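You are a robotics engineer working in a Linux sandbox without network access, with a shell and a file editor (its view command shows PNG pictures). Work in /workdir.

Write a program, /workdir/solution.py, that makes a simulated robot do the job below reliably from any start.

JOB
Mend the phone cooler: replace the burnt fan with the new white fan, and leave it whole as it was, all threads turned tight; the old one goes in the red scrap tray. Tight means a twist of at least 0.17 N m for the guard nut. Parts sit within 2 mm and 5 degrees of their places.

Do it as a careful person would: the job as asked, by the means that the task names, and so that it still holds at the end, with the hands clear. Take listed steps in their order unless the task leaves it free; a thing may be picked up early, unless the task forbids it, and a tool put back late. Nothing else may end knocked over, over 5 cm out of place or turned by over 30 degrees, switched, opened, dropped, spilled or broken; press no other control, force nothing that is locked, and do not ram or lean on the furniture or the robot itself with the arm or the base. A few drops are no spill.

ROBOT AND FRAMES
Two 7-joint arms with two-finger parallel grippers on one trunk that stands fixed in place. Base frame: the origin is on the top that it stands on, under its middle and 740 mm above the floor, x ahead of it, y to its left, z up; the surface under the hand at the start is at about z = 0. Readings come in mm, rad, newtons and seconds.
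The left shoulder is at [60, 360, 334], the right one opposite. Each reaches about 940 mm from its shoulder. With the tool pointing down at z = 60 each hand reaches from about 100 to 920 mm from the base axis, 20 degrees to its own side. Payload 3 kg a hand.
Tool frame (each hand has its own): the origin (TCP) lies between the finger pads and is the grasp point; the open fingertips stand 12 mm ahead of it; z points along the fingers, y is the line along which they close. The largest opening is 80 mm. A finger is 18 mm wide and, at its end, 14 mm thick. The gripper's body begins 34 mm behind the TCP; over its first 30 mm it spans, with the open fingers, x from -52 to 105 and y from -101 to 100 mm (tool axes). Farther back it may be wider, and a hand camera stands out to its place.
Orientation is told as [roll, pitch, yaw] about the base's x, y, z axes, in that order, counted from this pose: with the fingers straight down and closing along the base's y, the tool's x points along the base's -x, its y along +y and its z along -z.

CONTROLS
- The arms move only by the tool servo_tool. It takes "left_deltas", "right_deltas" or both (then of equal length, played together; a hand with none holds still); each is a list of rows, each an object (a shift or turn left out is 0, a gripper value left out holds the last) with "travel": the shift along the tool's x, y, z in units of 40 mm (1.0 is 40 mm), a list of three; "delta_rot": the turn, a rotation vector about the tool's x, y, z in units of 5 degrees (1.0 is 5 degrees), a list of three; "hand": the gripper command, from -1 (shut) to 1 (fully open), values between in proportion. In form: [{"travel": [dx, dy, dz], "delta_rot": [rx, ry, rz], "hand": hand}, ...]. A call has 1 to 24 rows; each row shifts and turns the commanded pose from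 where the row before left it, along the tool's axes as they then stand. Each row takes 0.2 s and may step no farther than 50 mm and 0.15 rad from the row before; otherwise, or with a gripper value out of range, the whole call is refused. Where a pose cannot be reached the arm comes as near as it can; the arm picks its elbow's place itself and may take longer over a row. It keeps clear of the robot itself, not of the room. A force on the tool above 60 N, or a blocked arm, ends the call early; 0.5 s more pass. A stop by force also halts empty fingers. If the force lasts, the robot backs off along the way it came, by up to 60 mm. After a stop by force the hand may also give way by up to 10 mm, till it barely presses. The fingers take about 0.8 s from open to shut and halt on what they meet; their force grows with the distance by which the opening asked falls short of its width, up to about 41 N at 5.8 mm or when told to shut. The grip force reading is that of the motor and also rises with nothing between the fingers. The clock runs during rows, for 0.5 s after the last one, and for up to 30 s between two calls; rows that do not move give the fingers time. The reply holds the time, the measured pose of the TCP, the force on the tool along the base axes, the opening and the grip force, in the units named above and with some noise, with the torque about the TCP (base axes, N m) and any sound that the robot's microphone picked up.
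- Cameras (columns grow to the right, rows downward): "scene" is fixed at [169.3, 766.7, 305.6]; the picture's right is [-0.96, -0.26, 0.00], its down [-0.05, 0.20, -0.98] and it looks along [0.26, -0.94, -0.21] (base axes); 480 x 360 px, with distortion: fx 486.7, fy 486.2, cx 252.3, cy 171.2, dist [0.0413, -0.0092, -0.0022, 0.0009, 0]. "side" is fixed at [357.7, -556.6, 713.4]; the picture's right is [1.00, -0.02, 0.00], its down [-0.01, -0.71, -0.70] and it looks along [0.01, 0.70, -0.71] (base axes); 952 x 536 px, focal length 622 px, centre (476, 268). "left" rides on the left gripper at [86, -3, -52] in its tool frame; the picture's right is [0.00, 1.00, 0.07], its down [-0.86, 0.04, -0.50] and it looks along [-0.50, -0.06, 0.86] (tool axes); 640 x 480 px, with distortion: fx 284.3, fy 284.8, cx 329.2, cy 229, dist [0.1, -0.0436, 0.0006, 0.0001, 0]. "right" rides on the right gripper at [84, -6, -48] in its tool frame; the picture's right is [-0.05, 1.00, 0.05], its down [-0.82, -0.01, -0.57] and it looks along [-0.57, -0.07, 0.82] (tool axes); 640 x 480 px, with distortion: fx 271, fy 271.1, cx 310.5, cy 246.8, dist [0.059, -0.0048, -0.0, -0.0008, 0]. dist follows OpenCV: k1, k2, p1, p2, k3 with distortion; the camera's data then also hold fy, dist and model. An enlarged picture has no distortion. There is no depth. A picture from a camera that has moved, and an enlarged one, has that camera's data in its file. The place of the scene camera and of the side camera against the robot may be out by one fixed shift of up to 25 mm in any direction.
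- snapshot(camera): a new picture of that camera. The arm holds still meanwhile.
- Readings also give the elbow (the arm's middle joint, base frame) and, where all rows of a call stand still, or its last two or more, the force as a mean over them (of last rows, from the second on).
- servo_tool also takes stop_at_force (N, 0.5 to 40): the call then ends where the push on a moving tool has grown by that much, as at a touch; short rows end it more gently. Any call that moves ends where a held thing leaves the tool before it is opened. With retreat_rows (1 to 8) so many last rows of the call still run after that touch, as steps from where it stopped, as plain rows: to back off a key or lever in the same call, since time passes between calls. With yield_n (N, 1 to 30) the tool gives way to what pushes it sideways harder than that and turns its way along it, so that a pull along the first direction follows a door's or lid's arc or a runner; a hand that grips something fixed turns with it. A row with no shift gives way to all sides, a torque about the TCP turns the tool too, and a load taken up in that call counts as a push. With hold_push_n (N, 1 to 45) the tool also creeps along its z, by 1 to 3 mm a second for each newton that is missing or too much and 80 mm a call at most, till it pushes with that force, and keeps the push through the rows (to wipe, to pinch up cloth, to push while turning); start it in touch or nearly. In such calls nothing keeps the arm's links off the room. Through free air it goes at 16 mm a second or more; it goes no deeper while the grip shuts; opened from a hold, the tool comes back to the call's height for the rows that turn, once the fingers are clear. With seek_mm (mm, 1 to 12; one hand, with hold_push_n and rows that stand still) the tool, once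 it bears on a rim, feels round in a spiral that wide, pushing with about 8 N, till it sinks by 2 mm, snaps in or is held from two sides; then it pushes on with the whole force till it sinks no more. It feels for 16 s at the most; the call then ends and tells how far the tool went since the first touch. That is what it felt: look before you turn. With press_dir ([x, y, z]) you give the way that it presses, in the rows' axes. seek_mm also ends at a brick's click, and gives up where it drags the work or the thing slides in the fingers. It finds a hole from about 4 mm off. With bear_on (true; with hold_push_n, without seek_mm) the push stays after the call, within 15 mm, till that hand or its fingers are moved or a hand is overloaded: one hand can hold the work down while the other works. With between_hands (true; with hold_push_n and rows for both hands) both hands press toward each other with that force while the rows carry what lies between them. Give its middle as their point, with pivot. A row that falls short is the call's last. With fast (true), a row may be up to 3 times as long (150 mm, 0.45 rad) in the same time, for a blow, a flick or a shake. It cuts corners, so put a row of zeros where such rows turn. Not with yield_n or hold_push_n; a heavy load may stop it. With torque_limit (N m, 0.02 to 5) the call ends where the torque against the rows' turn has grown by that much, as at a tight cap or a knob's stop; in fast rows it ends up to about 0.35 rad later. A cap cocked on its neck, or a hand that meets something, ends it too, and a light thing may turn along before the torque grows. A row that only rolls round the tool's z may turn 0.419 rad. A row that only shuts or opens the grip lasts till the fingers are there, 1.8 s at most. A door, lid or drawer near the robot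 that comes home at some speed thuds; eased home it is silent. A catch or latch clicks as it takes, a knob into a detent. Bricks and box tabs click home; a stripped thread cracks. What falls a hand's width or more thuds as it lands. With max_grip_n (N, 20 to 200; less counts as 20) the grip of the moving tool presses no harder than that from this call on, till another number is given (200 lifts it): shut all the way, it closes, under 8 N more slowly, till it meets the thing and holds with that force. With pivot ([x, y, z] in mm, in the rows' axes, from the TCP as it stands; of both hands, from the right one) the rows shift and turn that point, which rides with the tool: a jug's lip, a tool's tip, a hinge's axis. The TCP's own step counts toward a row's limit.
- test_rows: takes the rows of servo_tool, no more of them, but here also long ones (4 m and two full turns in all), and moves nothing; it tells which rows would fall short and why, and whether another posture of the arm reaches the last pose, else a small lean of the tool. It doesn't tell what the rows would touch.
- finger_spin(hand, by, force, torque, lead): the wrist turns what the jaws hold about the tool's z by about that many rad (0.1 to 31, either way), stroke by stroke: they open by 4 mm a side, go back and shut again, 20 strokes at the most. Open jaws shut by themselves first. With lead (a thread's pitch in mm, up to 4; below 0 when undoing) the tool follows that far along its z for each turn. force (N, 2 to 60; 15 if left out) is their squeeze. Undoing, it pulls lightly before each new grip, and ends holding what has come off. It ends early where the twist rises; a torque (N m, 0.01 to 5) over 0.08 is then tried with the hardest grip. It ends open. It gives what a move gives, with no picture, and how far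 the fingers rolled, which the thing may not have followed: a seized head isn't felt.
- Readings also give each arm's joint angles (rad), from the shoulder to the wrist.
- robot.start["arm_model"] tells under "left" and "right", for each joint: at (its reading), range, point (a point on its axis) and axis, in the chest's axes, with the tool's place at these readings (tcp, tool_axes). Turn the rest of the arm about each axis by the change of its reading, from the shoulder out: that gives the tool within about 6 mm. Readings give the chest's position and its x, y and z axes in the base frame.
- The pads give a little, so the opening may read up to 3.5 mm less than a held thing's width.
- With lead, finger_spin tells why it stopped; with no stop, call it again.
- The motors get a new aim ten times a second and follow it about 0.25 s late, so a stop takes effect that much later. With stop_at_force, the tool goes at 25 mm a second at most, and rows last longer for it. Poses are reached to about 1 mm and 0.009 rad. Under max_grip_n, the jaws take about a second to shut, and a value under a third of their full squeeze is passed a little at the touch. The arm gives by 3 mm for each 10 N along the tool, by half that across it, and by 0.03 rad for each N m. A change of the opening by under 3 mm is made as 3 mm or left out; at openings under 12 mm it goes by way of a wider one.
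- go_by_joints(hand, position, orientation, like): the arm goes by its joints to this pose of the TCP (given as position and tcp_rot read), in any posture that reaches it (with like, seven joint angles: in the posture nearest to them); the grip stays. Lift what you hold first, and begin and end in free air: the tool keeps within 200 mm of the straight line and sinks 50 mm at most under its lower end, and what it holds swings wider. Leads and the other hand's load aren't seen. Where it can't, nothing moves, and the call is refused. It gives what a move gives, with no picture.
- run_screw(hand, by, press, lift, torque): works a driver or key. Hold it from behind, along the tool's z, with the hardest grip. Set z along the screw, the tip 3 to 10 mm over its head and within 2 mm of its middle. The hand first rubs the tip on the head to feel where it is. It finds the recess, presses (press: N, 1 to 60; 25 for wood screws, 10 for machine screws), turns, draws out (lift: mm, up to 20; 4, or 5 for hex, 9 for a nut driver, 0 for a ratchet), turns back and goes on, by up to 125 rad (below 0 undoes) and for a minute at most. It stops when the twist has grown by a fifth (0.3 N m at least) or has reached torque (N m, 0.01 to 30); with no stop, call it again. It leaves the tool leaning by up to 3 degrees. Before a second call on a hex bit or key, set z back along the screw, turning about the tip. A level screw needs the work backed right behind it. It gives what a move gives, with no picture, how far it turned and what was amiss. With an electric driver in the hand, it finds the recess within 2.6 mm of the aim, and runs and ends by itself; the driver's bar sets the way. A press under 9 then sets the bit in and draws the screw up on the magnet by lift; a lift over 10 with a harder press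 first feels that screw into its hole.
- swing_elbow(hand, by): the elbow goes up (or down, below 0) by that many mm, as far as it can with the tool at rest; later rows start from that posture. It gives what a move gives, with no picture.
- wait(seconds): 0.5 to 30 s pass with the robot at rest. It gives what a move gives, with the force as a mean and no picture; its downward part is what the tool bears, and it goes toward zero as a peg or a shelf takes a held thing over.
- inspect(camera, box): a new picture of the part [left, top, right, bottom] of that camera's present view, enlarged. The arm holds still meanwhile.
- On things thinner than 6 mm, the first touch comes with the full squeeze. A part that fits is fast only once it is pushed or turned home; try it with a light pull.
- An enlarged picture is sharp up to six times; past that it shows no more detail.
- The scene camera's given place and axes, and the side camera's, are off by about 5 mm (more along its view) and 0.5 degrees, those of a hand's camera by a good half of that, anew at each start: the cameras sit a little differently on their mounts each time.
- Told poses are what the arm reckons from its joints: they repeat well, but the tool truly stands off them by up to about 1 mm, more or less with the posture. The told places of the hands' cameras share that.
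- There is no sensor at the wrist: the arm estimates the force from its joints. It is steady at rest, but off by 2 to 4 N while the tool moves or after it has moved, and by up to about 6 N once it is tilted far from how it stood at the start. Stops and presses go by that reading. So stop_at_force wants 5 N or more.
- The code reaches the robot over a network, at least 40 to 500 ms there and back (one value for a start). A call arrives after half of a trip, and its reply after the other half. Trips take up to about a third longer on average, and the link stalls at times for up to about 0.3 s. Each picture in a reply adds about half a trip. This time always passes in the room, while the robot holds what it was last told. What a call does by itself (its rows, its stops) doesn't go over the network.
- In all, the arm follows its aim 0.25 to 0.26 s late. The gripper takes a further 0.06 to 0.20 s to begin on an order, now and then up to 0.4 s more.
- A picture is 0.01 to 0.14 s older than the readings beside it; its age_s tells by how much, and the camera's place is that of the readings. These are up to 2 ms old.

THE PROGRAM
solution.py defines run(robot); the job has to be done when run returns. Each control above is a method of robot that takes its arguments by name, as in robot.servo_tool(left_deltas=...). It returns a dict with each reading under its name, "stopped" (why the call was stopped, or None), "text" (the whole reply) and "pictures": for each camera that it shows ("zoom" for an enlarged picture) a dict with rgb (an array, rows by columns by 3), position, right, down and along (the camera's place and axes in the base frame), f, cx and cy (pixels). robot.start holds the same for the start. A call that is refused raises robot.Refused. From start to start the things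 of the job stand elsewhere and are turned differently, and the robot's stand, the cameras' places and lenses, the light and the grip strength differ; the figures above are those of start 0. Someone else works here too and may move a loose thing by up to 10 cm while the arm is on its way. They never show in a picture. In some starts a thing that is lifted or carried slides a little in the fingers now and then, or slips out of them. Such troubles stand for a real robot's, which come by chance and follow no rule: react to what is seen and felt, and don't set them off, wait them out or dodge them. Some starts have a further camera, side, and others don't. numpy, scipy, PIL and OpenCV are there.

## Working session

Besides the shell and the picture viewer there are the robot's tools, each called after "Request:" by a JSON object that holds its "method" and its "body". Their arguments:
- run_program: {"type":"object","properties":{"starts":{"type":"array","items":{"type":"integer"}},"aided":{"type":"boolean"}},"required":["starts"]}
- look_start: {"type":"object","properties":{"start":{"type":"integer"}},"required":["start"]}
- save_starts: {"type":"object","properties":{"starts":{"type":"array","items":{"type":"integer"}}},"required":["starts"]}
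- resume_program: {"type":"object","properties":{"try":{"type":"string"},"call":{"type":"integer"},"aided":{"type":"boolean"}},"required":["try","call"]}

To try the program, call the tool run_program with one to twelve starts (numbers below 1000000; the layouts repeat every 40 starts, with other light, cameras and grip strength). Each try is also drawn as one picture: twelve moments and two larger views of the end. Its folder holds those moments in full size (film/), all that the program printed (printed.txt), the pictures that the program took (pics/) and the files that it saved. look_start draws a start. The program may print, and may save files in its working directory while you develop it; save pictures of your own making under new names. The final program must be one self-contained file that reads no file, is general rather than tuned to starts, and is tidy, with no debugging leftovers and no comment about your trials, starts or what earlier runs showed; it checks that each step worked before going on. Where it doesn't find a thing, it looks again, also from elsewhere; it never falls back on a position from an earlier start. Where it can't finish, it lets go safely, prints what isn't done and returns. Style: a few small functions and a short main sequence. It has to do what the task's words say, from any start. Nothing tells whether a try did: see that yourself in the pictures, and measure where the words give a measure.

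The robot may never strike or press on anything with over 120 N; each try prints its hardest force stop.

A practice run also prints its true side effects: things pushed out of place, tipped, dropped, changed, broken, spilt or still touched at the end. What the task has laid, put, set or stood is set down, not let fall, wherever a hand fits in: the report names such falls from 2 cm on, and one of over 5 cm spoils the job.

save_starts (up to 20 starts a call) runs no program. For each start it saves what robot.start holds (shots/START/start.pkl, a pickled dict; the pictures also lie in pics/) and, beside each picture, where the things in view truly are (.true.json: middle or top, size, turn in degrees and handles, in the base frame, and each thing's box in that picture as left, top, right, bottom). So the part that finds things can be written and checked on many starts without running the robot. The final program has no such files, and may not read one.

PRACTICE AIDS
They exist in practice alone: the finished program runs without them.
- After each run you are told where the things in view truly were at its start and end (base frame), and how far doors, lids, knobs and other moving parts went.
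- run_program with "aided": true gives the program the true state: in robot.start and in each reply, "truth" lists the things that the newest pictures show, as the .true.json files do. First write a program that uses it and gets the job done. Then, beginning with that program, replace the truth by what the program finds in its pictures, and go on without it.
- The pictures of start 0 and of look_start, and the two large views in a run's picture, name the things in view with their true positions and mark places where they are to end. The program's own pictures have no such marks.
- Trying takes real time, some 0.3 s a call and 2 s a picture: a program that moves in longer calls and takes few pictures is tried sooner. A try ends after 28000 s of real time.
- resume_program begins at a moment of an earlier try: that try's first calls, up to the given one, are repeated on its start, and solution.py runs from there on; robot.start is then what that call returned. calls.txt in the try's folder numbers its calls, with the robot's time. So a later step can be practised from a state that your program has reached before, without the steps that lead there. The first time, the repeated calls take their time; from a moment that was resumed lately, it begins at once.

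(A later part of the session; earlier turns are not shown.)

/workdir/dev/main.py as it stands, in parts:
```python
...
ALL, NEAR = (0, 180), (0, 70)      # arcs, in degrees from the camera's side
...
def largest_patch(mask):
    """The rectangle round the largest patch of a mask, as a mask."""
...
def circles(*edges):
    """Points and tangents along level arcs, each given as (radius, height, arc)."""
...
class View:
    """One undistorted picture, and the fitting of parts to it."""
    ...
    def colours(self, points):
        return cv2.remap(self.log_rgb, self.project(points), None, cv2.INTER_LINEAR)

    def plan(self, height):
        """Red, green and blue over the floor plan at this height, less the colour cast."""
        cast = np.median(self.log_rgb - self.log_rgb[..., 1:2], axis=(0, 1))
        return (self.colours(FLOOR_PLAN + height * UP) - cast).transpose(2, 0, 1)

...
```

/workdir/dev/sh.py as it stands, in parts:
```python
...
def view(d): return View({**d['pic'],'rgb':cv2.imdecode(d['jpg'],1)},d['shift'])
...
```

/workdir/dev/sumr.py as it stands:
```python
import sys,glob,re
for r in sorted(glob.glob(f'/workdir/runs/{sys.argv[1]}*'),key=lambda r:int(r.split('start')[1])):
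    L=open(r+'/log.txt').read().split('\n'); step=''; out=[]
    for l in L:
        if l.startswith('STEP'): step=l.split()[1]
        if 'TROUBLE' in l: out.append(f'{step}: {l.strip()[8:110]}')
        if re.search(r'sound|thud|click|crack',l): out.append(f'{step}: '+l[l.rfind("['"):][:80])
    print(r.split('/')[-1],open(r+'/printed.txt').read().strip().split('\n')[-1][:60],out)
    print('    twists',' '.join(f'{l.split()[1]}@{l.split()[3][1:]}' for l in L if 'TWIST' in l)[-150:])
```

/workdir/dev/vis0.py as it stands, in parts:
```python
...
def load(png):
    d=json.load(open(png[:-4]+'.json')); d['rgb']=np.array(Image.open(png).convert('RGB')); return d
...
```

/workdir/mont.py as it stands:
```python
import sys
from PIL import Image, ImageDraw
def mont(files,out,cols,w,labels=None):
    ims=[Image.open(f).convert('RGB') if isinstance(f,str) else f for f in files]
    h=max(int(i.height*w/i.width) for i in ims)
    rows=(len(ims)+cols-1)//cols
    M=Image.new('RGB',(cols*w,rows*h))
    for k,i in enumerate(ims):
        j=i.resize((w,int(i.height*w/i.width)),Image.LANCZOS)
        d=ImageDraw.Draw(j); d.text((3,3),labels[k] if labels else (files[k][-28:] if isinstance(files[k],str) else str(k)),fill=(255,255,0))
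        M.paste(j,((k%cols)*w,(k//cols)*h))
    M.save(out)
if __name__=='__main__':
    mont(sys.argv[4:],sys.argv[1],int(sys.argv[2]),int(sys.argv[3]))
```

Request:
{"method": "run_program", "body": {"starts": [220,221,222,223,224,225,226,227,228,229], "aided": true}}

```text
start 220: the program ran to its end; ended at 651 s after 487 calls; force stops 0; side effects: none; picture: runs/048_start220/film.png
truly, at the start (base frame, mm): heat sink middle [326.0, -35.0, 20.0], turned -92.0 degrees; white fan middle [312.0, -214.0, 11.0], turned -174.0 degrees; fan shroud middle [326.0, -35.0, 24.0], turned -92.0 degrees; fan guard middle [326.0, -35.0, 39.0], turned -92.0 degrees; guard nut middle [326.0, -35.0, 49.0], turned -92.0 degrees; burnt fan middle [326.0, -35.0, 28.0], turned -92.0 degrees; red scrap tray top [335.0, 163.0, 11.0], turned 90.0 degrees; phone cooler leaflet middle [573.0, -17.0, 127.0], turned -88.0 degrees; parts bin middle [559.0, -463.0, 54.0], turned -74.0 degrees; red scrap tray middle [335.0, 163.0, 21.0], turned 90.0 degrees; cooler foot middle [326.0, -35.0, 29.0], turned -92.0 degrees; repair pallet middle [296.0, -35.0, 3.0], turned -92.0 degrees
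truly, at the end (base frame, mm): heat sink middle [325.0, -36.0, 20.0], turned -93.0 degrees; white fan middle [325.0, -36.0, 28.0], turned -174.0 degrees; fan shroud middle [325.0, -36.0, 24.0], turned -94.0 degrees; fan guard middle [325.0, -36.0, 39.0], turned -95.0 degrees; guard nut middle [325.0, -36.0, 48.0], turned -118.0 degrees; burnt fan middle [335.0, 164.0, 15.0], turned -91.0 degrees; red scrap tray top [334.0, 163.0, 11.0], turned 90.0 degrees; cooler foot middle [325.0, -36.0, 29.0], turned -94.0 degrees; repair pallet middle [296.0, -35.0, 3.0], turned -92.0 degrees; phone cooler leaflet middle [573.0, -17.0, 127.0], turned -88.0 degrees; red scrap tray middle [334.0, 163.0, 21.0], turned 90.0 degrees; parts bin middle [559.0, -463.0, 54.0], turned -74.0 degrees; parts bin middle [568.0, -666.0, 54.0], turned -92.0 degrees
OFFSET 1.2
The nut bears a twist of 0.45 N m.
The cooler is mended.

start 221: the program ran to its end; ended at 674 s after 549 calls; force stops 0; side effects: none; picture: runs/048_start221/film.png
truly, at the start (base frame, mm): heat sink middle [347.0, -20.0, 26.0], turned -88.0 degrees; white fan middle [354.0, -233.0, 16.0], turned -56.0 degrees; fan shroud middle [347.0, -20.0, 30.0], turned -88.0 degrees; fan guard middle [347.0, -20.0, 46.0], turned -88.0 degrees; guard nut middle [347.0, -20.0, 58.0], turned 124.0 degrees; burnt fan middle [347.0, -20.0, 34.0], turned -88.0 degrees; red scrap tray top [349.0, 199.0, 16.0], turned 126.0 degrees; phone cooler leaflet middle [568.0, 73.0, 132.0], turned -91.0 degrees; red scrap tray middle [349.0, 199.0, 26.0], turned 126.0 degrees; parts bin middle [625.0, -462.0, 58.0], turned -88.0 degrees; cooler foot middle [347.0, -20.0, 35.0], turned -88.0 degrees; repair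 pallet middle [315.0, -21.0, 8.0], turned -88.0 degrees
truly, at the end (base frame, mm): heat sink middle [347.0, -21.0, 26.0], turned -91.0 degrees; white fan middle [347.0, -20.0, 34.0], turned -60.0 degrees; fan shroud middle [346.0, -20.0, 30.0], turned -93.0 degrees; fan guard middle [347.0, -21.0, 46.0], turned -92.0 degrees; guard nut middle [347.0, -20.0, 56.0], turned -109.0 degrees; burnt fan middle [348.0, 199.0, 21.0], turned -87.0 degrees; red scrap tray top [349.0, 199.0, 16.0], turned 126.0 degrees; cooler foot middle [347.0, -20.0, 35.0], turned -90.0 degrees; repair pallet middle [315.0, -21.0, 8.0], turned -88.0 degrees; phone cooler leaflet middle [568.0, 73.0, 132.0], turned -91.0 degrees; red scrap tray middle [349.0, 199.0, 26.0], turned 126.0 degrees; parts bin middle [625.0, -462.0, 58.0], turned -88.0 degrees; parts bin middle [630.0, -631.0, 58.0], turned -88.0 degrees
OFFSET 1.2
The nut bears a twist of 0.57 N m.
The cooler is mended.

start 222: the program ran to its end; ended at 714 s after 545 calls; force stops 0; side effects: none; picture: runs/048_start222/film.png
truly, at the start (base frame, mm): heat sink middle [357.0, 4.0, 16.0], turned -85.0 degrees; white fan middle [372.0, -168.0, 7.0], turned 124.0 degrees; fan shroud middle [357.0, 4.0, 20.0], turned -85.0 degrees; fan guard middle [357.0, 4.0, 35.0], turned -85.0 degrees; guard nut middle [357.0, 4.0, 45.0], turned -85.0 degrees; burnt fan middle [357.0, 4.0, 24.0], turned -85.0 degrees; red scrap tray top [358.0, 194.0, 7.0], turned 101.0 degrees; phone cooler leaflet middle [575.0, 108.0, 124.0], turned -80.0 degrees; parts bin middle [652.0, -398.0, 51.0], turned -78.0 degrees; red scrap tray middle [358.0, 194.0, 16.0], turned 101.0 degrees; cooler foot middle [357.0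, 4.0, 25.0], turned -85.0 degrees; repair pallet middle [328.0, 1.0, 0.0], turned -85.0 degrees; parts bin middle [677.0, -590.0, 51.0], turned -85.0 degrees
truly, at the end (base frame, mm): heat sink middle [357.0, 4.0, 16.0], turned -87.0 degrees; white fan middle [358.0, 4.0, 24.0], turned 123.0 degrees; fan shroud middle [357.0, 3.0, 20.0], turned -88.0 degrees; fan guard middle [358.0, 4.0, 35.0], turned -88.0 degrees; guard nut middle [358.0, 4.0, 45.0], turned -29.0 degrees; burnt fan middle [358.0, 194.0, 11.0], turned -85.0 degrees; red scrap tray top [358.0, 194.0, 7.0], turned 101.0 degrees; cooler foot middle [358.0, 4.0, 25.0], turned -87.0 degrees; repair pallet middle [328.0, 1.0, 0.0], turned -85.0 degrees; phone cooler leaflet middle [575.0, 108.0, 124.0], turned -80.0 degrees; red scrap tray middle [358.0, 194.0, 16.0], turned 101.0 degrees
OFFSET 1.2
The nut bears a twist of 0.44 N m.
The cooler is mended.

start 223: the program ran to its end; ended at 649 s after 456 calls; force stops 0; side effects: none; picture: runs/048_start223/film.png
truly, at the start (base frame, mm): heat sink middle [328.0, -29.0, 23.0], turned -97.0 degrees; white fan middle [317.0, -204.0, 13.0], turned -166.0 degrees; fan shroud middle [328.0, -29.0, 27.0], turned -97.0 degrees; fan guard middle [328.0, -29.0, 43.0], turned -97.0 degrees; guard nut middle [328.0, -29.0, 55.0], turned 106.0 degrees; burnt fan middle [328.0, -29.0, 31.0], turned -97.0 degrees; red scrap tray top [361.0, 168.0, 13.0], turned -66.0 degrees; phone cooler leaflet middle [600.0, 61.0, 129.0], turned -93.0 degrees; parts bin middle [539.0, -491.0, 62.0], turned -98.0 degrees; red scrap tray middle [361.0, 168.0, 23.0], turned -66.0 degrees
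truly, at the end (base frame, mm): heat sink middle [328.0, -29.0, 23.0], turned -97.0 degrees; white fan middle [317.0, -204.0, 13.0], turned -166.0 degrees; fan shroud middle [243.0, 70.0, 21.0], turned -95.0 degrees; fan guard middle [243.0, 70.0, 37.0], turned -95.0 degrees; guard nut middle [212.0, -76.0, 15.0], turned -74.0 degrees; burnt fan middle [361.0, 168.0, 18.0], turned -97.0 degrees; red scrap tray top [361.0, 168.0, 13.0], turned -66.0 degrees; red scrap tray middle [361.0, 168.0, 23.0], turned -66.0 degrees; repair pallet middle [297.0, -25.0, 5.0], turned -97.0 degrees; cooler foot middle [328.0, -29.0, 32.0], turned -96.0 degrees; parts bin middle [539.0, -491.0, 62.0], turned -98.0 degrees; phone cooler leaflet middle [600.0, 61.0, 129.0], turned -93.0 degrees; parts bin middle [518.0, -675.0, 62.0], turned -97.0 degrees
Trouble: the white fan is nowhere to be seen
Trouble: the white fan is nowhere to be seen
Trouble: the white fan is nowhere to be seen
Trouble: the white fan is nowhere to be seen
Trouble: the white fan is nowhere to be seen
Not done: fit the white fan, refit the cover, put the nut on, tighten the nut, put the cooler back

start 224: the program ran to its end; ended at 654 s after 492 calls; force stops 0; side effects: none; picture: runs/048_start224/film.png
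truly, at the start (base frame, mm): heat sink middle [336.0, 88.0, 17.0], turned -84.0 degrees; white fan middle [364.0, -117.0, 8.0], turned 89.0 degrees; fan shroud middle [336.0, 88.0, 21.0], turned -84.0 degrees; fan guard middle [336.0, 88.0, 36.0], turned -84.0 degrees; guard nut middle [336.0, 88.0, 47.0], turned -113.0 degrees; burnt fan middle [336.0, 88.0, 25.0], turned -84.0 degrees; red scrap tray top [326.0, 305.0, 7.0], turned -172.0 degrees; red scrap tray middle [326.0, 305.0, 17.0], turned -172.0 degrees; phone cooler leaflet middle [556.0, 204.0, 124.0], turned -90.0 degrees; parts bin middle [613.0, -307.0, 58.0], turned -83.0 degrees; cooler foot middle [336.0, 88.0, 26.0], turned -84.0 degrees; repair pallet middle [307.0, 85.0, 0.0], turned -84.0 degrees; blue t-shirt middle [225.0, 683.0, 35.0], its own corners (two of the hem, then the upper outer ends) [[133.0, 666.0, -5.0], [233.0, 702.0, -7.0], [157.0, 550.0, 4.0], [151.0, 735.0, -7.0]], the middle of its top edge [337.0, 662.0, -4.0], 12% lying open
truly, at the end (base frame, mm): heat sink middle [337.0, 89.0, 17.0], turned -87.0 degrees; white fan middle [336.0, 89.0, 25.0], turned 75.0 degrees; fan shroud middle [336.0, 88.0, 21.0], turned -87.0 degrees; fan guard middle [336.0, 88.0, 36.0], turned -87.0 degrees; guard nut middle [337.0, 88.0, 46.0], turned -135.0 degrees; burnt fan middle [325.0, 303.0, 12.0], turned -84.0 degrees; red scrap tray top [326.0, 305.0, 7.0], turned -172.0 degrees; cooler foot middle [337.0, 88.0, 26.0], turned -86.0 degrees; repair pallet middle [307.0, 85.0, 0.0], turned -84.0 degrees; phone cooler leaflet middle [556.0, 204.0, 124.0], turned -90.0 degrees; red scrap tray middle [326.0, 305.0, 17.0], turned -172.0 degrees; parts bin middle [648.0, -506.0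, 58.0], turned -85.0 degrees
OFFSET 1.8
The nut bears a twist of 0.45 N m.
The cooler is mended.

start 225: the program ran to its end; ended at 668 s after 545 calls; force stops 0; side effects: none; picture: runs/048_start225/film.png
truly, at the start (base frame, mm): heat sink middle [322.0, 5.0, 23.0], turned -85.0 degrees; white fan middle [354.0, -183.0, 13.0], turned 79.0 degrees; fan shroud middle [322.0, 5.0, 27.0], turned -85.0 degrees; fan guard middle [322.0, 5.0, 43.0], turned -85.0 degrees; guard nut middle [322.0, 5.0, 55.0], turned -17.0 degrees; burnt fan middle [322.0, 5.0, 31.0], turned -85.0 degrees; red scrap tray top [309.0, 212.0, 12.0], turned 139.0 degrees; parts bin middle [587.0, -398.0, 61.0], turned -82.0 degrees; phone cooler leaflet middle [551.0, 17.0, 128.0], turned -92.0 degrees; red scrap tray middle [309.0, 212.0, 22.0], turned 139.0 degrees; cooler foot middle [322.0, 5.0, 32.0], turned -85.0 degrees
truly, at the end (base frame, mm): heat sink middle [323.0, 5.0, 23.0], turned -87.0 degrees; white fan middle [323.0, 5.0, 31.0], turned 76.0 degrees; fan shroud middle [323.0, 5.0, 27.0], turned -88.0 degrees; fan guard middle [323.0, 5.0, 43.0], turned -88.0 degrees; guard nut middle [323.0, 5.0, 54.0], turned -175.0 degrees; burnt fan middle [309.0, 213.0, 17.0], turned -84.0 degrees; red scrap tray top [309.0, 212.0, 12.0], turned 139.0 degrees; cooler foot middle [323.0, 5.0, 32.0], turned -87.0 degrees; repair pallet middle [291.0, 2.0, 5.0], turned -85.0 degrees; phone cooler leaflet middle [551.0, 17.0, 128.0], turned -92.0 degrees; red scrap tray middle [309.0, 212.0, 22.0], turned 139.0 degrees; parts bin middle [587.0, -398.0, 61.0], turned -82.0 degrees; parts bin middle [634.0, -593.0, 61.0], turned -85.0 degrees
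OFFSET 0.0
The nut bears a twist of 0.46 N m.
The cooler is mended.

start 226: the program ran to its end; ended at 1033 s after 765 calls; force stops 0; side effects: none; picture: runs/048_start226/film.png
truly, at the start (base frame, mm): heat sink middle [300.0, 82.0, 23.0], turned -96.0 degrees; white fan middle [299.0, -98.0, 14.0], turned 59.0 degrees; fan shroud middle [300.0, 82.0, 27.0], turned -96.0 degrees; fan guard middle [300.0, 82.0, 42.0], turned -96.0 degrees; guard nut middle [300.0, 82.0, 51.0], turned -96.0 degrees; burnt fan middle [300.0, 82.0, 31.0], turned -96.0 degrees; red scrap tray top [321.0, 301.0, 14.0], turned 98.0 degrees; phone cooler leaflet middle [514.0, 37.0, 131.0], turned -94.0 degrees; cooler foot middle [300.0, 82.0, 32.0], turned -96.0 degrees; repair pallet middle [270.0, 85.0, 6.0], turned -96.0 degrees; parts bin middle [484.0, -376.0, 58.0], turned -92.0 degrees; red scrap tray middle [321.0, 301.0, 24.0], turned 98.0 degrees; blue t-shirt middle [306.0, 687.0, 42.0], its own corners (two of the hem, then the upper outer ends) [[212.0, 689.0, 1.0], [318.0, 704.0, -1.0], [214.0, 571.0, 10.0], [244.0, 753.0, -1.0]], the middle of its top edge [412.0, 645.0, 2.0], 12% lying open
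truly, at the end (base frame, mm): heat sink middle [300.0, 82.0, 23.0], turned -100.0 degrees; white fan middle [300.0, 82.0, 31.0], turned 59.0 degrees; fan shroud middle [300.0, 82.0, 27.0], turned -100.0 degrees; fan guard middle [299.0, 82.0, 41.0], turned -113.0 degrees; guard nut middle [300.0, 82.0, 51.0], turned -128.0 degrees; burnt fan middle [325.0, 302.0, 18.0], turned -97.0 degrees; red scrap tray top [322.0, 301.0, 14.0], turned 98.0 degrees; cooler foot middle [300.0, 82.0, 32.0], turned -97.0 degrees; repair pallet middle [271.0, 85.0, 6.0], turned -96.0 degrees; phone cooler leaflet middle [514.0, 37.0, 131.0], turned -94.0 degrees; red scrap tray middle [322.0, 301.0, 24.0], turned 98.0 degrees; parts bin middle [504.0, -561.0, 58.0], turned -96.0 degrees; parts bin middle [484.0, -376.0, 58.0], turned -92.0 degrees
Trouble: the cover does not sit right
Trouble: the arm was stopped: stopped in row 10 (left hand): the held thing left the tool; the commanded pose is now the measured one
OFFSET 1.2
The nut bears a twist of 0.22 N m.
The cooler is mended.

start 227: the program ran to its end; ended at 767 s after 649 calls; force stops 0; side effects: none; picture: runs/048_start227/film.png
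truly, at the start (base frame, mm): white fan middle [304.0, -194.0, 12.0], turned -140.0 degrees; fan shroud middle [326.0, -16.0, 24.0], turned -94.0 degrees; fan guard middle [326.0, -16.0, 39.0], turned -94.0 degrees; guard nut middle [326.0, -16.0, 49.0], turned -94.0 degrees; red scrap tray top [359.0, 205.0, 11.0], turned 79.0 degrees; parts bin middle [532.0, -459.0, 58.0], turned -108.0 degrees; phone cooler leaflet middle [520.0, -80.0, 128.0], turned -95.0 degrees; red scrap tray middle [359.0, 205.0, 22.0], turned 79.0 degrees; parts bin middle [538.0, -646.0, 58.0], turned -108.0 degrees
truly, at the end (base frame, mm): heat sink middle [323.0, -14.0, 20.0], turned -99.0 degrees; white fan middle [323.0, -14.0, 28.0], turned -145.0 degrees; fan shroud middle [323.0, -14.0, 24.0], turned -95.0 degrees; fan guard middle [323.0, -14.0, 39.0], turned -95.0 degrees; guard nut middle [323.0, -14.0, 49.0], turned -136.0 degrees; red scrap tray top [357.0, 207.0, 11.0], turned 78.0 degrees; cooler foot middle [323.0, -14.0, 29.0], turned -96.0 degrees; repair pallet middle [294.0, -12.0, 4.0], turned -94.0 degrees; phone cooler leaflet middle [520.0, -80.0, 128.0], turned -95.0 degrees; red scrap tray middle [357.0, 207.0, 22.0], turned 78.0 degrees; parts bin middle [532.0, -459.0, 58.0], turned -108.0 degrees; parts bin middle [538.0, -646.0, 58.0], turned -108.0 degrees
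Trouble: the arm was stopped: stopped in row 9 (left hand): the held thing left the tool; the commanded pose is now the measured one
OFFSET 1.8
The nut bears a twist of 0.48 N m.
The cooler is mended.

start 228: the program ran to its end; ended at 941 s after 673 calls; force stops 0; side effects: none; picture: runs/048_start228/film.png
truly, at the start (base frame, mm): heat sink middle [357.0, -64.0, 19.0], turned -97.0 degrees; white fan middle [353.0, -260.0, 10.0], turned 84.0 degrees; fan shroud middle [357.0, -64.0, 22.0], turned -97.0 degrees; fan guard middle [357.0, -64.0, 37.0], turned -97.0 degrees; guard nut middle [357.0, -64.0, 48.0], turned 63.0 degrees; burnt fan middle [357.0, -64.0, 26.0], turned -97.0 degrees; red scrap tray top [403.0, 148.0, 9.0], turned 74.0 degrees; red scrap tray middle [403.0, 148.0, 19.0], turned 74.0 degrees; phone cooler leaflet middle [559.0, -105.0, 127.0], turned -100.0 degrees; parts bin middle [569.0, -526.0, 60.0], turned -93.0 degrees; cooler foot middle [357.0, -64.0, 27.0], turned -97.0 degrees; repair pallet middle [328.0, -61.0, 2.0], turned -97.0 degrees
truly, at the end (base frame, mm): heat sink middle [357.0, -64.0, 19.0], turned -104.0 degrees; white fan middle [357.0, -65.0, 26.0], turned 67.0 degrees; fan shroud middle [357.0, -65.0, 22.0], turned -104.0 degrees; fan guard middle [357.0, -65.0, 37.0], turned -106.0 degrees; guard nut middle [358.0, -65.0, 46.0], turned -83.0 degrees; burnt fan middle [403.0, 148.0, 14.0], turned -95.0 degrees; red scrap tray top [404.0, 147.0, 9.0], turned 74.0 degrees; cooler foot middle [358.0, -65.0, 27.0], turned -99.0 degrees; repair pallet middle [329.0, -61.0, 2.0], turned -97.0 degrees; phone cooler leaflet middle [559.0, -105.0, 127.0], turned -100.0 degrees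; red scrap tray middle [404.0, 147.0, 19.0], turned 74.0 degrees; parts bin middle [569.0, -526.0, 60.0], turned -93.0 degrees; parts bin middle [523.0, -717.0, 60.0], turned -82.0 degrees
Trouble: the arm was stopped: stopped in row 14 (left hand): the held thing left the tool; the commanded pose is now the measured one
OFFSET 1.8
The nut bears a twist of 0.32 N m.
The cooler is mended.

start 229: the program ran to its end; ended at 660 s after 552 calls; force stops 0; side effects: none; picture: runs/048_start229/film.png
truly, at the start (base frame, mm): heat sink middle [335.0, 92.0, 26.0], turned -94.0 degrees; white fan middle [314.0, -125.0, 17.0], turned 157.0 degrees; fan shroud middle [335.0, 92.0, 30.0], turned -94.0 degrees; fan guard middle [335.0, 92.0, 46.0], turned -94.0 degrees; guard nut middle [335.0, 92.0, 59.0], turned 161.0 degrees; burnt fan middle [335.0, 92.0, 34.0], turned -94.0 degrees; red scrap tray top [363.0, 301.0, 16.0], turned 83.0 degrees; phone cooler leaflet middle [593.0, 134.0, 132.0], turned -94.0 degrees; red scrap tray middle [363.0, 301.0, 25.0], turned 83.0 degrees; parts bin middle [564.0, -377.0, 61.0], turned -94.0 degrees
truly, at the end (base frame, mm): heat sink middle [335.0, 92.0, 26.0], turned -96.0 degrees; white fan middle [334.0, 93.0, 34.0], turned 155.0 degrees; fan shroud middle [335.0, 92.0, 30.0], turned -94.0 degrees; fan guard middle [335.0, 92.0, 46.0], turned -93.0 degrees; guard nut middle [334.0, 93.0, 56.0], turned -79.0 degrees; burnt fan middle [361.0, 298.0, 21.0], turned -98.0 degrees; red scrap tray top [362.0, 301.0, 16.0], turned 83.0 degrees; cooler foot middle [334.0, 93.0, 36.0], turned -96.0 degrees; repair pallet middle [303.0, 95.0, 8.0], turned -94.0 degrees; phone cooler leaflet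 middle [593.0, 134.0, 132.0], turned -94.0 degrees; red scrap tray middle [362.0, 301.0, 25.0], turned 83.0 degrees; parts bin middle [552.0, -546.0, 61.0], turned -94.0 degrees; parts bin middle [564.0, -377.0, 61.0], turned -94.0 degrees
Trouble: missed the nut
OFFSET 1.8
The nut bears a twist of 0.53 N m.
The cooler is mended.
```

```bash
cd /workdir && python dev/sumr.py 048 | cut -c1-330; ./lg 048_start223 "STEP fit_fan" 20
```

```text
048_start220 The cooler is mended. []
    twists 0.00@178 0.00@172 0.00@166 0.00@160 0.01@155 0.00@178 0.01@172 0.04@166 0.01@160 0.13@155 0.13@178 0.57@159 0.45@18
048_start221 The cooler is mended. []
    twists 1@172 0.01@166 0.01@160 0.04@155 -0.01@178 0.02@172 0.01@166 0.00@160 0.02@155 -0.08@178 -0.01@172 0.03@166 -0.01@160 0.14@155 0.36@52 0.57@26 0.61@14
048_start222 The cooler is mended. []
    twists -0.01@178 0.01@172 0.01@166 0.05@160 0.00@155 0.02@178 0.05@172 0.01@166 0.00@160 -0.01@155 -0.01@178 0.38@85 0.47@17 0.44@14
048_start223 Not done: fit the white fan, refit the cover, put the nut on ['fit_fan: the white fan is nowhere to be seen', 'fit_fan: the white fan is nowhere to be seen', 'fit_fan: the white fan is nowhere to be seen', 'fit_fan: the white fan is nowhere to be seen', 'fit_fan: the white fan is nowhere to be seen']
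    twists 
048_start224 The cooler is mended. []
    twists 0.03@178 -0.07@172 -0.01@166 0.00@160 0.00@155 0.01@178 0.01@172 0.01@166 -0.01@160 0.07@155 0.11@178 0.01@172 0.45@165 0.41@16 0.63@15
048_start225 The cooler is mended. []
    twists .06@172 0.02@166 -0.01@160 0.00@155 0.05@178 0.03@172 0.00@166 0.01@160 0.00@155 0.11@178 -0.02@172 0.00@166 0.02@160 0.36@133 0.46@22 0.31@17 0.59@14
048_start226 The cooler is mended. ['fit_cover: the cover does not sit right', 'fit_cover: the arm was stopped: stopped in row 10 (left hand): the held thing left the tool; the commanded pose i']
    twists  0.01@160 0.01@155 0.01@178 -0.01@172 0.01@166 0.00@160 0.06@155 0.18@85 0.13@30 0.13@29 0.15@62 0.10@155 0.11@127 0.22@172 0.00@166 0.07@160 0.28@155
048_start227 The cooler is mended. ['undo_nut: the arm was stopped: stopped in row 9 (left hand): the held thing left the tool; the commanded pose is']
    twists  0.04@155 -0.03@178 0.01@172 0.04@166 0.08@160 0.28@38 0.41@17 0.42@26 0.50@33 0.28@16 0.27@13 0.29@14 0.27@14 0.31@14 0.21@15 0.39@13 0.40@14 0.48@14
048_start228 The cooler is mended. ['fit_fan: the arm was stopped: stopped in row 14 (left hand): the held thing left the tool; the commanded pose i']
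    twists 0.01@178 0.00@172 0.01@166 0.00@160 -0.02@155 0.24@143 0.39@66 0.25@16 0.29@17 0.31@17 0.24@19 0.26@18 0.26@18 0.21@20 0.24@21 0.32@19 0.25@20 0.19@53
048_start229 The cooler is mended. ['fit_nut: missed the nut']
    twists 178 -0.02@172 0.00@166 0.04@160 -0.12@155 -0.01@178 0.09@172 0.04@166 0.01@160 -0.07@155 -0.07@178 -0.01@172 0.00@166 0.26@160 0.34@47 0.53@14 0.73@14
STEP fit_fan t 345.2
 [48] heat sink [327.8 -29.6 26.1] [0. 0. 0.] sc 0.34 rel [ 0.2 -0. -67.3] err [-0.2 -0.6 0.1] tt0
 [49] nest [327.8 -29.3 13.5] [ 0. 0. 83.2] sc 0.78 rel [ 0.2 0.4 -79.9] 
 [51] white fan [314.6 -20. 67.2] [ 1.7 -0.2 0. ] sc 0.24 rel [ 14.2 -79.9 -262.2] err [ -2.4 184. 49.2] tt0
 [52] white fan [427.3 235.5 3.9] [-2.5 20.2 0. ] sc 0.13 rel [ 126.9 175.6 -325.5] err [110.3 439.5 -14.1] tt0
 [53] white fan [360. -30. -28.7] [ 0.9 -2.1 0. ] sc 0.12 rel [ 59.6 -89.9 -358.1] err [ 43. 174. -46.7] tt0
 [54] white fan [ 360. -223.3 16.4] [ 0.3 -1.5 0. ] sc 0.06 rel [ 59.6 -283.2 -313. ] err [ 43. -19.3 -1.6] tt0
 [56] white fan [309.2 -39.2 62.9] [-1.4 -4.3 0. ] sc 0.19 rel [ 59.6 70.3 -237.4] err [ -7.8 164.8 44.9] tt0
 [57] white fan [419.9 232.6 -3.7] [-3.8 16.3 0. ] sc 0.15 rel [ 170.3 342.1 -304. ] err [102.9 436.6 -21.7] tt0
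 [58] white fan [412.4 205.4 18.4] [ 2.7 10.8 0. ] sc 0.12 rel [ 162.8 314.9 -281.9] err [ 95.4 409.4 0.4] tt0
 [59] white fan [228.6 36.5 96.7] [-2.1 -1. 0. ] sc 0.28 rel [ -21. 146.1 -203.6] err [-88.4 240.5 78.7] tt0
 [61] white fan [308.8 -9.9 63.5] [-3.8 -2.8 0. ] sc 0.16 rel [ 59.3 -159.4 -236. ] err [ -8.2 194.1 45.5] tt0
 [62] white fan [437.2 168.8 45.9] [ 9.1 -12.7 0. ] sc 0.10 rel [ 187.7 19.3 -253.6] err [120.2 372.8 27.9] tt0
 [63] white fan [439.4 235.3 -3.6] [ 7.1 17.4 0. ] sc 0.11 rel [ 189.9 85.8 -303.1] err [122.4 439.3 -21.6] tt0
 [64] white fan [371.2 96. 47.8] [ 4.2 -4.5 0. ] sc 0.07 rel [ 121.7 -53.5 -251.7] err [ 54.2 300. 29.8] tt0
 TROUBLE the white fan is nowhere to be seen
 [65] nest [327.7 -29.2 13.6] [ 0. 0. 83.2] sc 0.78 rel [ 0.3 -0.3 -80.1] 
 [67] white fan [314.8 -19.7 68.1] [ 1.7 -0.3 0. ] sc 0.25 rel [ 14.1 -79.5 -261.9] err [ -2.2 184.3 50.1] tt0
 [68] white fan [437.7 243.6 -12.9] [ 1.7 17.9 0. ] sc 0.12 rel [ 137. 183.8 -342.9] err [120.7 447.6 -30.9] tt0
 [69] white fan [429.4 237.2 4.9] [-5.3 9.4 0. ] sc 0.10 rel [ 128.7 177.4 -325.1] err [112.4 441.2 -13.1] tt0
```

```bash
cd /workdir && cat dev/sh.py; python dev/sh.py 3 480 048_start223:50,55,60; ls dev
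```

```text
import sys,pickle,cv2,numpy as np
sys.path.insert(0,'dev'); sys.path.insert(0,'.')
from main import *
from mont import mont,Image
def view(d): return View({**d['pic'],'rgb':cv2.imdecode(d['jpg'],1)},d['shift'])
def overlay(d,fits=None):
    v=view(d); im=(255*(cv2.imdecode(d['jpg'],1)/255)**.7).astype(np.uint8)
    for f in fits or d['fits']:
        p=f['pose'].copy()
        if f['name'] not in('nest','foot'): p[5]=np.arctan2(*(v.eye-p[:3])[1::-1])
        for u in v.project(rotation(p).apply(f['edges'][:,:3])+p[:3]): cv2.circle(im,(int(u[0]*16),int(u[1]*16)),22,(255,255,0),-1,cv2.LINE_AA,4)
    return im
if __name__=='__main__':
    ims=[];lab=[]
    for a in sys.argv[3:]:
        run,idx=a.split(':'); D=pickle.load(open(f'runs/{run}/data.pkl','rb'))
        for i in map(int,idx.split(',')): ims.append(Image.fromarray(overlay(D[i]))); lab.append(f'{run} {i}')
    mont(ims,'v/m.png',int(sys.argv[1]),int(sys.argv[2]),lab)
base0.py
collect.py
drop.py
e1.py
e10.py
e11.py
e12.py
e13.py
e14.py
e15.py
e2.py
e3.py
e4.py
e5.py
e6.py
e7.py
e8.py
e9.py
ed.py
hem.py
lay.py
m1.py
main.py
main_sep.py
main_v040.py
main_v045.py
nutgap.py
off.py
p1.py
res.py
sh.py
stats.py
sumr.py
t1.py
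t2.py
t3.py
t4.py
t5.py
t6.py
t7.py
vent.py
vis0.py
vis1.py
wrap.py
```

View /workdir/v/m.png

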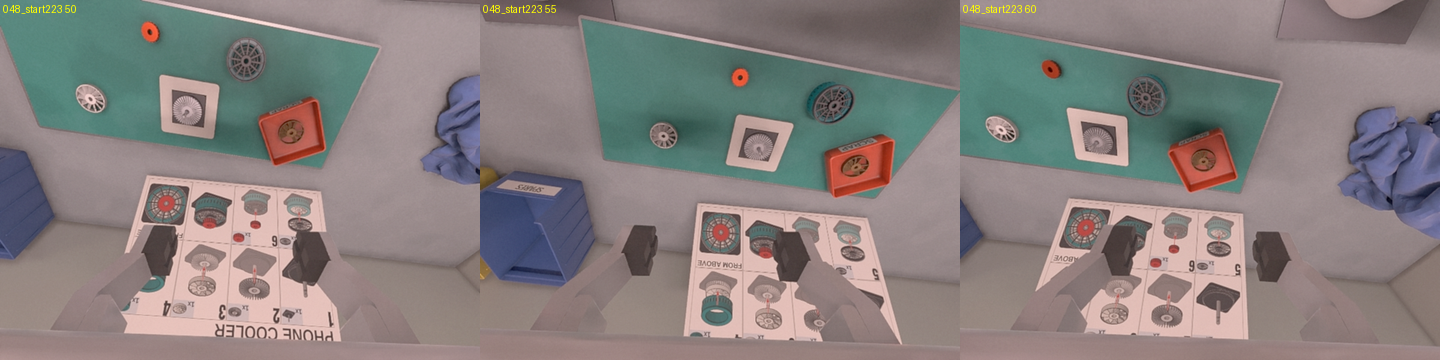

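Request:
{"method": "save_starts", "body": {"starts": [300,301,302,303,304,305,306,307,308,309,310,311,312,313,314,315,316,317,318,319]}}

```text
shots/300: start.pkl, pics/000_scene.true.json, pics/000_right.true.json, pics/000_left.true.json, pics/000_side.true.json
shots/301: start.pkl, pics/000_scene.true.json, pics/000_right.true.json, pics/000_left.true.json, pics/000_side.true.json
shots/302: start.pkl, pics/000_scene.true.json, pics/000_right.true.json, pics/000_left.true.json, pics/000_side.true.json
shots/303: start.pkl, pics/000_scene.true.json, pics/000_right.true.json, pics/000_left.true.json, pics/000_side.true.json
shots/304: start.pkl, pics/000_scene.true.json, pics/000_right.true.json, pics/000_left.true.json, pics/000_side.true.json
shots/305: start.pkl, pics/000_scene.true.json, pics/000_right.true.json, pics/000_left.true.json, pics/000_side.true.json
shots/306: start.pkl, pics/000_scene.true.json, pics/000_right.true.json, pics/000_left.true.json, pics/000_side.true.json
shots/307: start.pkl, pics/000_scene.true.json, pics/000_right.true.json, pics/000_left.true.json, pics/000_side.true.json
shots/308: start.pkl, pics/000_scene.true.json, pics/000_right.true.json, pics/000_left.true.json, pics/000_side.true.json
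shots/309: start.pkl, pics/000_scene.true.json, pics/000_right.true.json, pics/000_left.true.json, pics/000_side.true.json
shots/310: start.pkl, pics/000_scene.true.json, pics/000_right.true.json, pics/000_left.true.json, pics/000_side.true.json
shots/311: start.pkl, pics/000_scene.true.json, pics/000_right.true.json, pics/000_left.true.json, pics/000_side.true.json
shots/312: start.pkl, pics/000_scene.true.json, pics/000_right.true.json, pics/000_left.true.json, pics/000_side.true.json
shots/313: start.pkl, pics/000_scene.true.json, pics/000_right.true.json, pics/000_left.true.json, pics/000_side.true.json
shots/314: start.pkl, pics/000_scene.true.json, pics/000_right.true.json, pics/000_left.true.json, pics/000_side.true.json
shots/315: start.pkl, pics/000_scene.true.json, pics/000_right.true.json, pics/000_left.true.json, pics/000_side.true.json
shots/316: start.pkl, pics/000_scene.true.json, pics/000_right.true.json, pics/000_left.true.json, pics/000_side.true.json
shots/317: start.pkl, pics/000_scene.true.json, pics/000_right.true.json, pics/000_left.true.json, pics/000_side.true.json
shots/318: start.pkl, pics/000_scene.true.json, pics/000_right.true.json, pics/000_left.true.json, pics/000_side.true.json
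shots/319: start.pkl, pics/000_scene.true.json, pics/000_right.true.json, pics/000_left.true.json, pics/000_side.true.json
```

```bash
cd /workdir && cat > dev/col.py <<'EOF'
import sys,pickle,glob,cv2,numpy as np
sys.path.insert(0,'dev'); from sh import *
np.set_printoptions(precision=2,suppress=True,linewidth=200)
for r in sorted(glob.glob('runs/03[67]*')+glob.glob('runs/04[0345]*')+glob.glob('runs/04[89]*')+glob.glob('runs/05*')):
    try: D=pickle.load(open(r+'/data.pkl','rb'))
    except: continue
    out={}
    for i,d in enumerate(D[:-1]):
        if d['hand'] is not None and d['hand'][2]>280 and not d['fits'] and d['pic']['f']<600:
            v=view(d); cast=np.median(v.log_rgb-v.log_rgb[...,1:2],axis=(0,1)); out.setdefault('cast',[]).append(round(float(cast[0]-cast[2]),2))
            for e in D[i+1:i+3]:
                for f in e['fits']:
                    if f['score']>.35 and f['name'] in('white fan','nut','burnt fan'):
                        c=v.colours(f['pose'][None,None,:3]+np.array(circles((7,0,ALL)))[None,:,:3])[0]
                        out[f['name']]=round(float(np.median(c[:,0]-c[:,2])),2)
            b=[f for e in D[:i] for f in e['fits'] if f['name']=='burnt fan']
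            if b:
                c=v.colours(b[-1]['pose'][None,None,:3]+np.array(circles((7,0,ALL)))[None,:,:3])[0]; out.setdefault('burnt',round(float(np.median(c[:,0]-c[:,2])),2))
    v=view(D[0]); cast=np.median(v.log_rgb-v.log_rgb[...,1:2],axis=(0,1))
    print(r[5:],'start',f'{cast[0]-cast[2]:.2f}','cast',min(out['cast']),max(out['cast']),'white',out.get('white fan'),'burnt',out.get('burnt'))
EOF
python dev/col.py | sort -k5 -n | awk 'NR<=8 || NR%6==0 || NR>=64'
```

```text
045_start211 start -0.15 cast -0.24 -0.23 white -0.18 burnt 0.26
036_start24 start -0.12 cast -0.2 -0.2 white -0.18 burnt 0.29
045_start214 start -0.18 cast -0.19 -0.19 white -0.12 burnt 0.32
045_start218 start -0.21 cast -0.19 -0.19 white -0.11 burnt 0.23
036_start25 start -0.12 cast -0.18 -0.18 white -0.11 burnt 0.3
036_start26 start -0.13 cast -0.18 -0.17 white -0.15 burnt 0.33
037_start27 start -0.08 cast -0.17 -0.17 white -0.13 burnt 0.32
043_start48 start -0.11 cast -0.17 -0.16 white None burnt None
043_start45 start -0.13 cast -0.14 -0.12 white None burnt None
048_start228 start -0.10 cast -0.12 -0.12 white -0.03 burnt 0.36
037_start34 start -0.11 cast -0.1 -0.1 white -0.02 burnt 0.37
044_start43 start -0.05 cast -0.08 -0.07 white -0.03 burnt 0.32
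040_start209 start -0.10 cast -0.07 -0.06 white -0.03 burnt 0.37
045_start217 start -0.08 cast -0.06 -0.05 white -0.01 burnt 0.36
036_start35 start -0.06 cast -0.04 -0.03 white 0.04 burnt 0.45
044_start46 start -0.01 cast -0.03 -0.01 white 0.04 burnt 0.45
045_start210 start -0.00 cast 0.0 0.01 white 0.05 burnt 0.42
043_start51 start 0.06 cast 0.02 0.03 white 0.06 burnt 0.48
044_start51 start 0.06 cast 0.02 0.03 white 0.06 burnt 0.47
045_start239 start 0.04 cast 0.02 0.02 white 0.04 burnt 0.49
048_start220 start 0.01 cast 0.02 0.02 white 0.05 burnt 0.48
037_start30 start 0.03 cast 0.03 0.03 white 0.08 burnt 0.54
048_start221 start 0.04 cast 0.04 0.04 white 0.07 burnt 0.53
037_start39 start 0.07 cast 0.06 0.07 white 0.09 burnt 0.49
045_start213 start -0.01 cast 0.07 0.08 white 0.07 burnt 0.5
048_start223 start 0.20 cast 0.13 0.16 white None burnt 0.64
048_start229 start 0.06 cast 0.13 0.14 white 0.16 burnt 0.62
```

```bash
cd /workdir && cat > dev/col2.py <<'EOF'
import sys,pickle,glob,cv2,numpy as np
sys.path.insert(0,'dev'); from sh import *
np.set_printoptions(precision=2,suppress=True,linewidth=200)
R=[];Tr=[]
for r in sorted(glob.glob('runs/03[67]*')+glob.glob('runs/04[0345]*')+glob.glob('runs/04[89]*')+glob.glob('runs/05*')):
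    try: D=pickle.load(open(r+'/data.pkl','rb'))
    except: continue
    first=True
    for i,d in enumerate(D):
        if d['hand'] is None or d['fits'] or d['pic']['f']>600: continue
        if d['hand'][2]>280 and not first: continue
        v=view(d); cast=np.median(v.log_rgb-v.log_rgb[...,1:2],axis=(0,1))
        if d['hand'][2]>280:
            first=False; c0=cast
            rr,g,b=v.plan(8); m=largest_patch((g-rr>.25)&(g-b>-.15)); m&=(rr+g+b>3)&(g-rr>.12)
            r2,g2,b2=v.plan(28); t=largest_patch(r2-g2>.3)
            R.append([np.percentile((g-rr)[m],10),np.percentile((g-b)[m],10),np.percentile((r2-g2)[t],25),np.median(np.exp(g[m])-20),np.median((r2-b2)[t])])
        else:
            Tr.append((cast-c0)[0]-(cast-c0)[2])
R=np.array(R); print(len(R),'g-r, g-b, tray r-g, brightness, tray r-b'); print(R.min(0),np.median(R,0),R.max(0),sep='\n'); print(np.sort(Tr))
C=[]
for f in glob.glob('shots/*/start.pkl'):
    s=pickle.load(open(f,'rb')); v=View(s['pictures']['left'],0); c=np.median(v.log_rgb-v.log_rgb[...,1:2],axis=(0,1)); C.append([int(f.split('/')[1]),c[0],c[2],c[0]-c[2],np.median(s['pictures']['left']['rgb'])])
C=np.array(C); print(len(C)); 
for k in (3,4): o=C[np.argsort(C[:,k])]; print(o[:4],o[-4:],sep='\n')
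EOF
python dev/col2.py
```

```text
73 g-r, g-b, tray r-g, brightness, tray r-b
[ 0.37 -0.01  0.27 85.3   0.64]
[  0.46   0.05   0.77 117.49   0.85]
[  0.55   0.12   0.92 154.46   1.08]
[-0.07 -0.05 -0.05 -0.04 -0.03 -0.03 -0.01 -0.01 -0.01  0.    0.    0.    0.01  0.01  0.01  0.01  0.01  0.01  0.01  0.01  0.01  0.01  0.01  0.02  0.02  0.02  0.02  0.02  0.02  0.02  0.02  0.03  0.03
  0.03  0.03  0.03  0.03  0.03  0.03  0.03  0.03  0.04  0.04  0.04  0.04  0.04  0.04  0.04  0.04  0.04  0.05  0.05  0.05  0.05  0.05  0.05  0.05  0.06  0.06  0.09  0.1   0.1   0.11  0.18]
80
[[318.    -0.16   0.06  -0.22 150.  ]
 [ 50.    -0.13   0.08  -0.2  121.  ]
 [ 40.    -0.14   0.04  -0.18 141.  ]
 [303.    -0.15   0.02  -0.17 144.  ]]
[[ 41.    -0.02  -0.07   0.06 113.  ]
 [ 39.     0.03  -0.04   0.07 103.  ]
 [302.     0.04  -0.04   0.08 130.  ]
 [310.     0.06  -0.05   0.11 105.  ]]
[[  8.    -0.13   0.    -0.13  82.  ]
 [307.    -0.09  -0.06  -0.03  86.  ]
 [300.    -0.05   0.02  -0.07  95.  ]
 [ 10.    -0.09  -0.02  -0.08  96.  ]]
[[   7.     -0.1     0.02   -0.11  157.  ]
 [  38.     -0.05   -0.11    0.05  159.  ]
 [1000.     -0.04    0.07   -0.11  162.  ]
 [   5.     -0.06    0.01   -0.07  164.  ]]
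```

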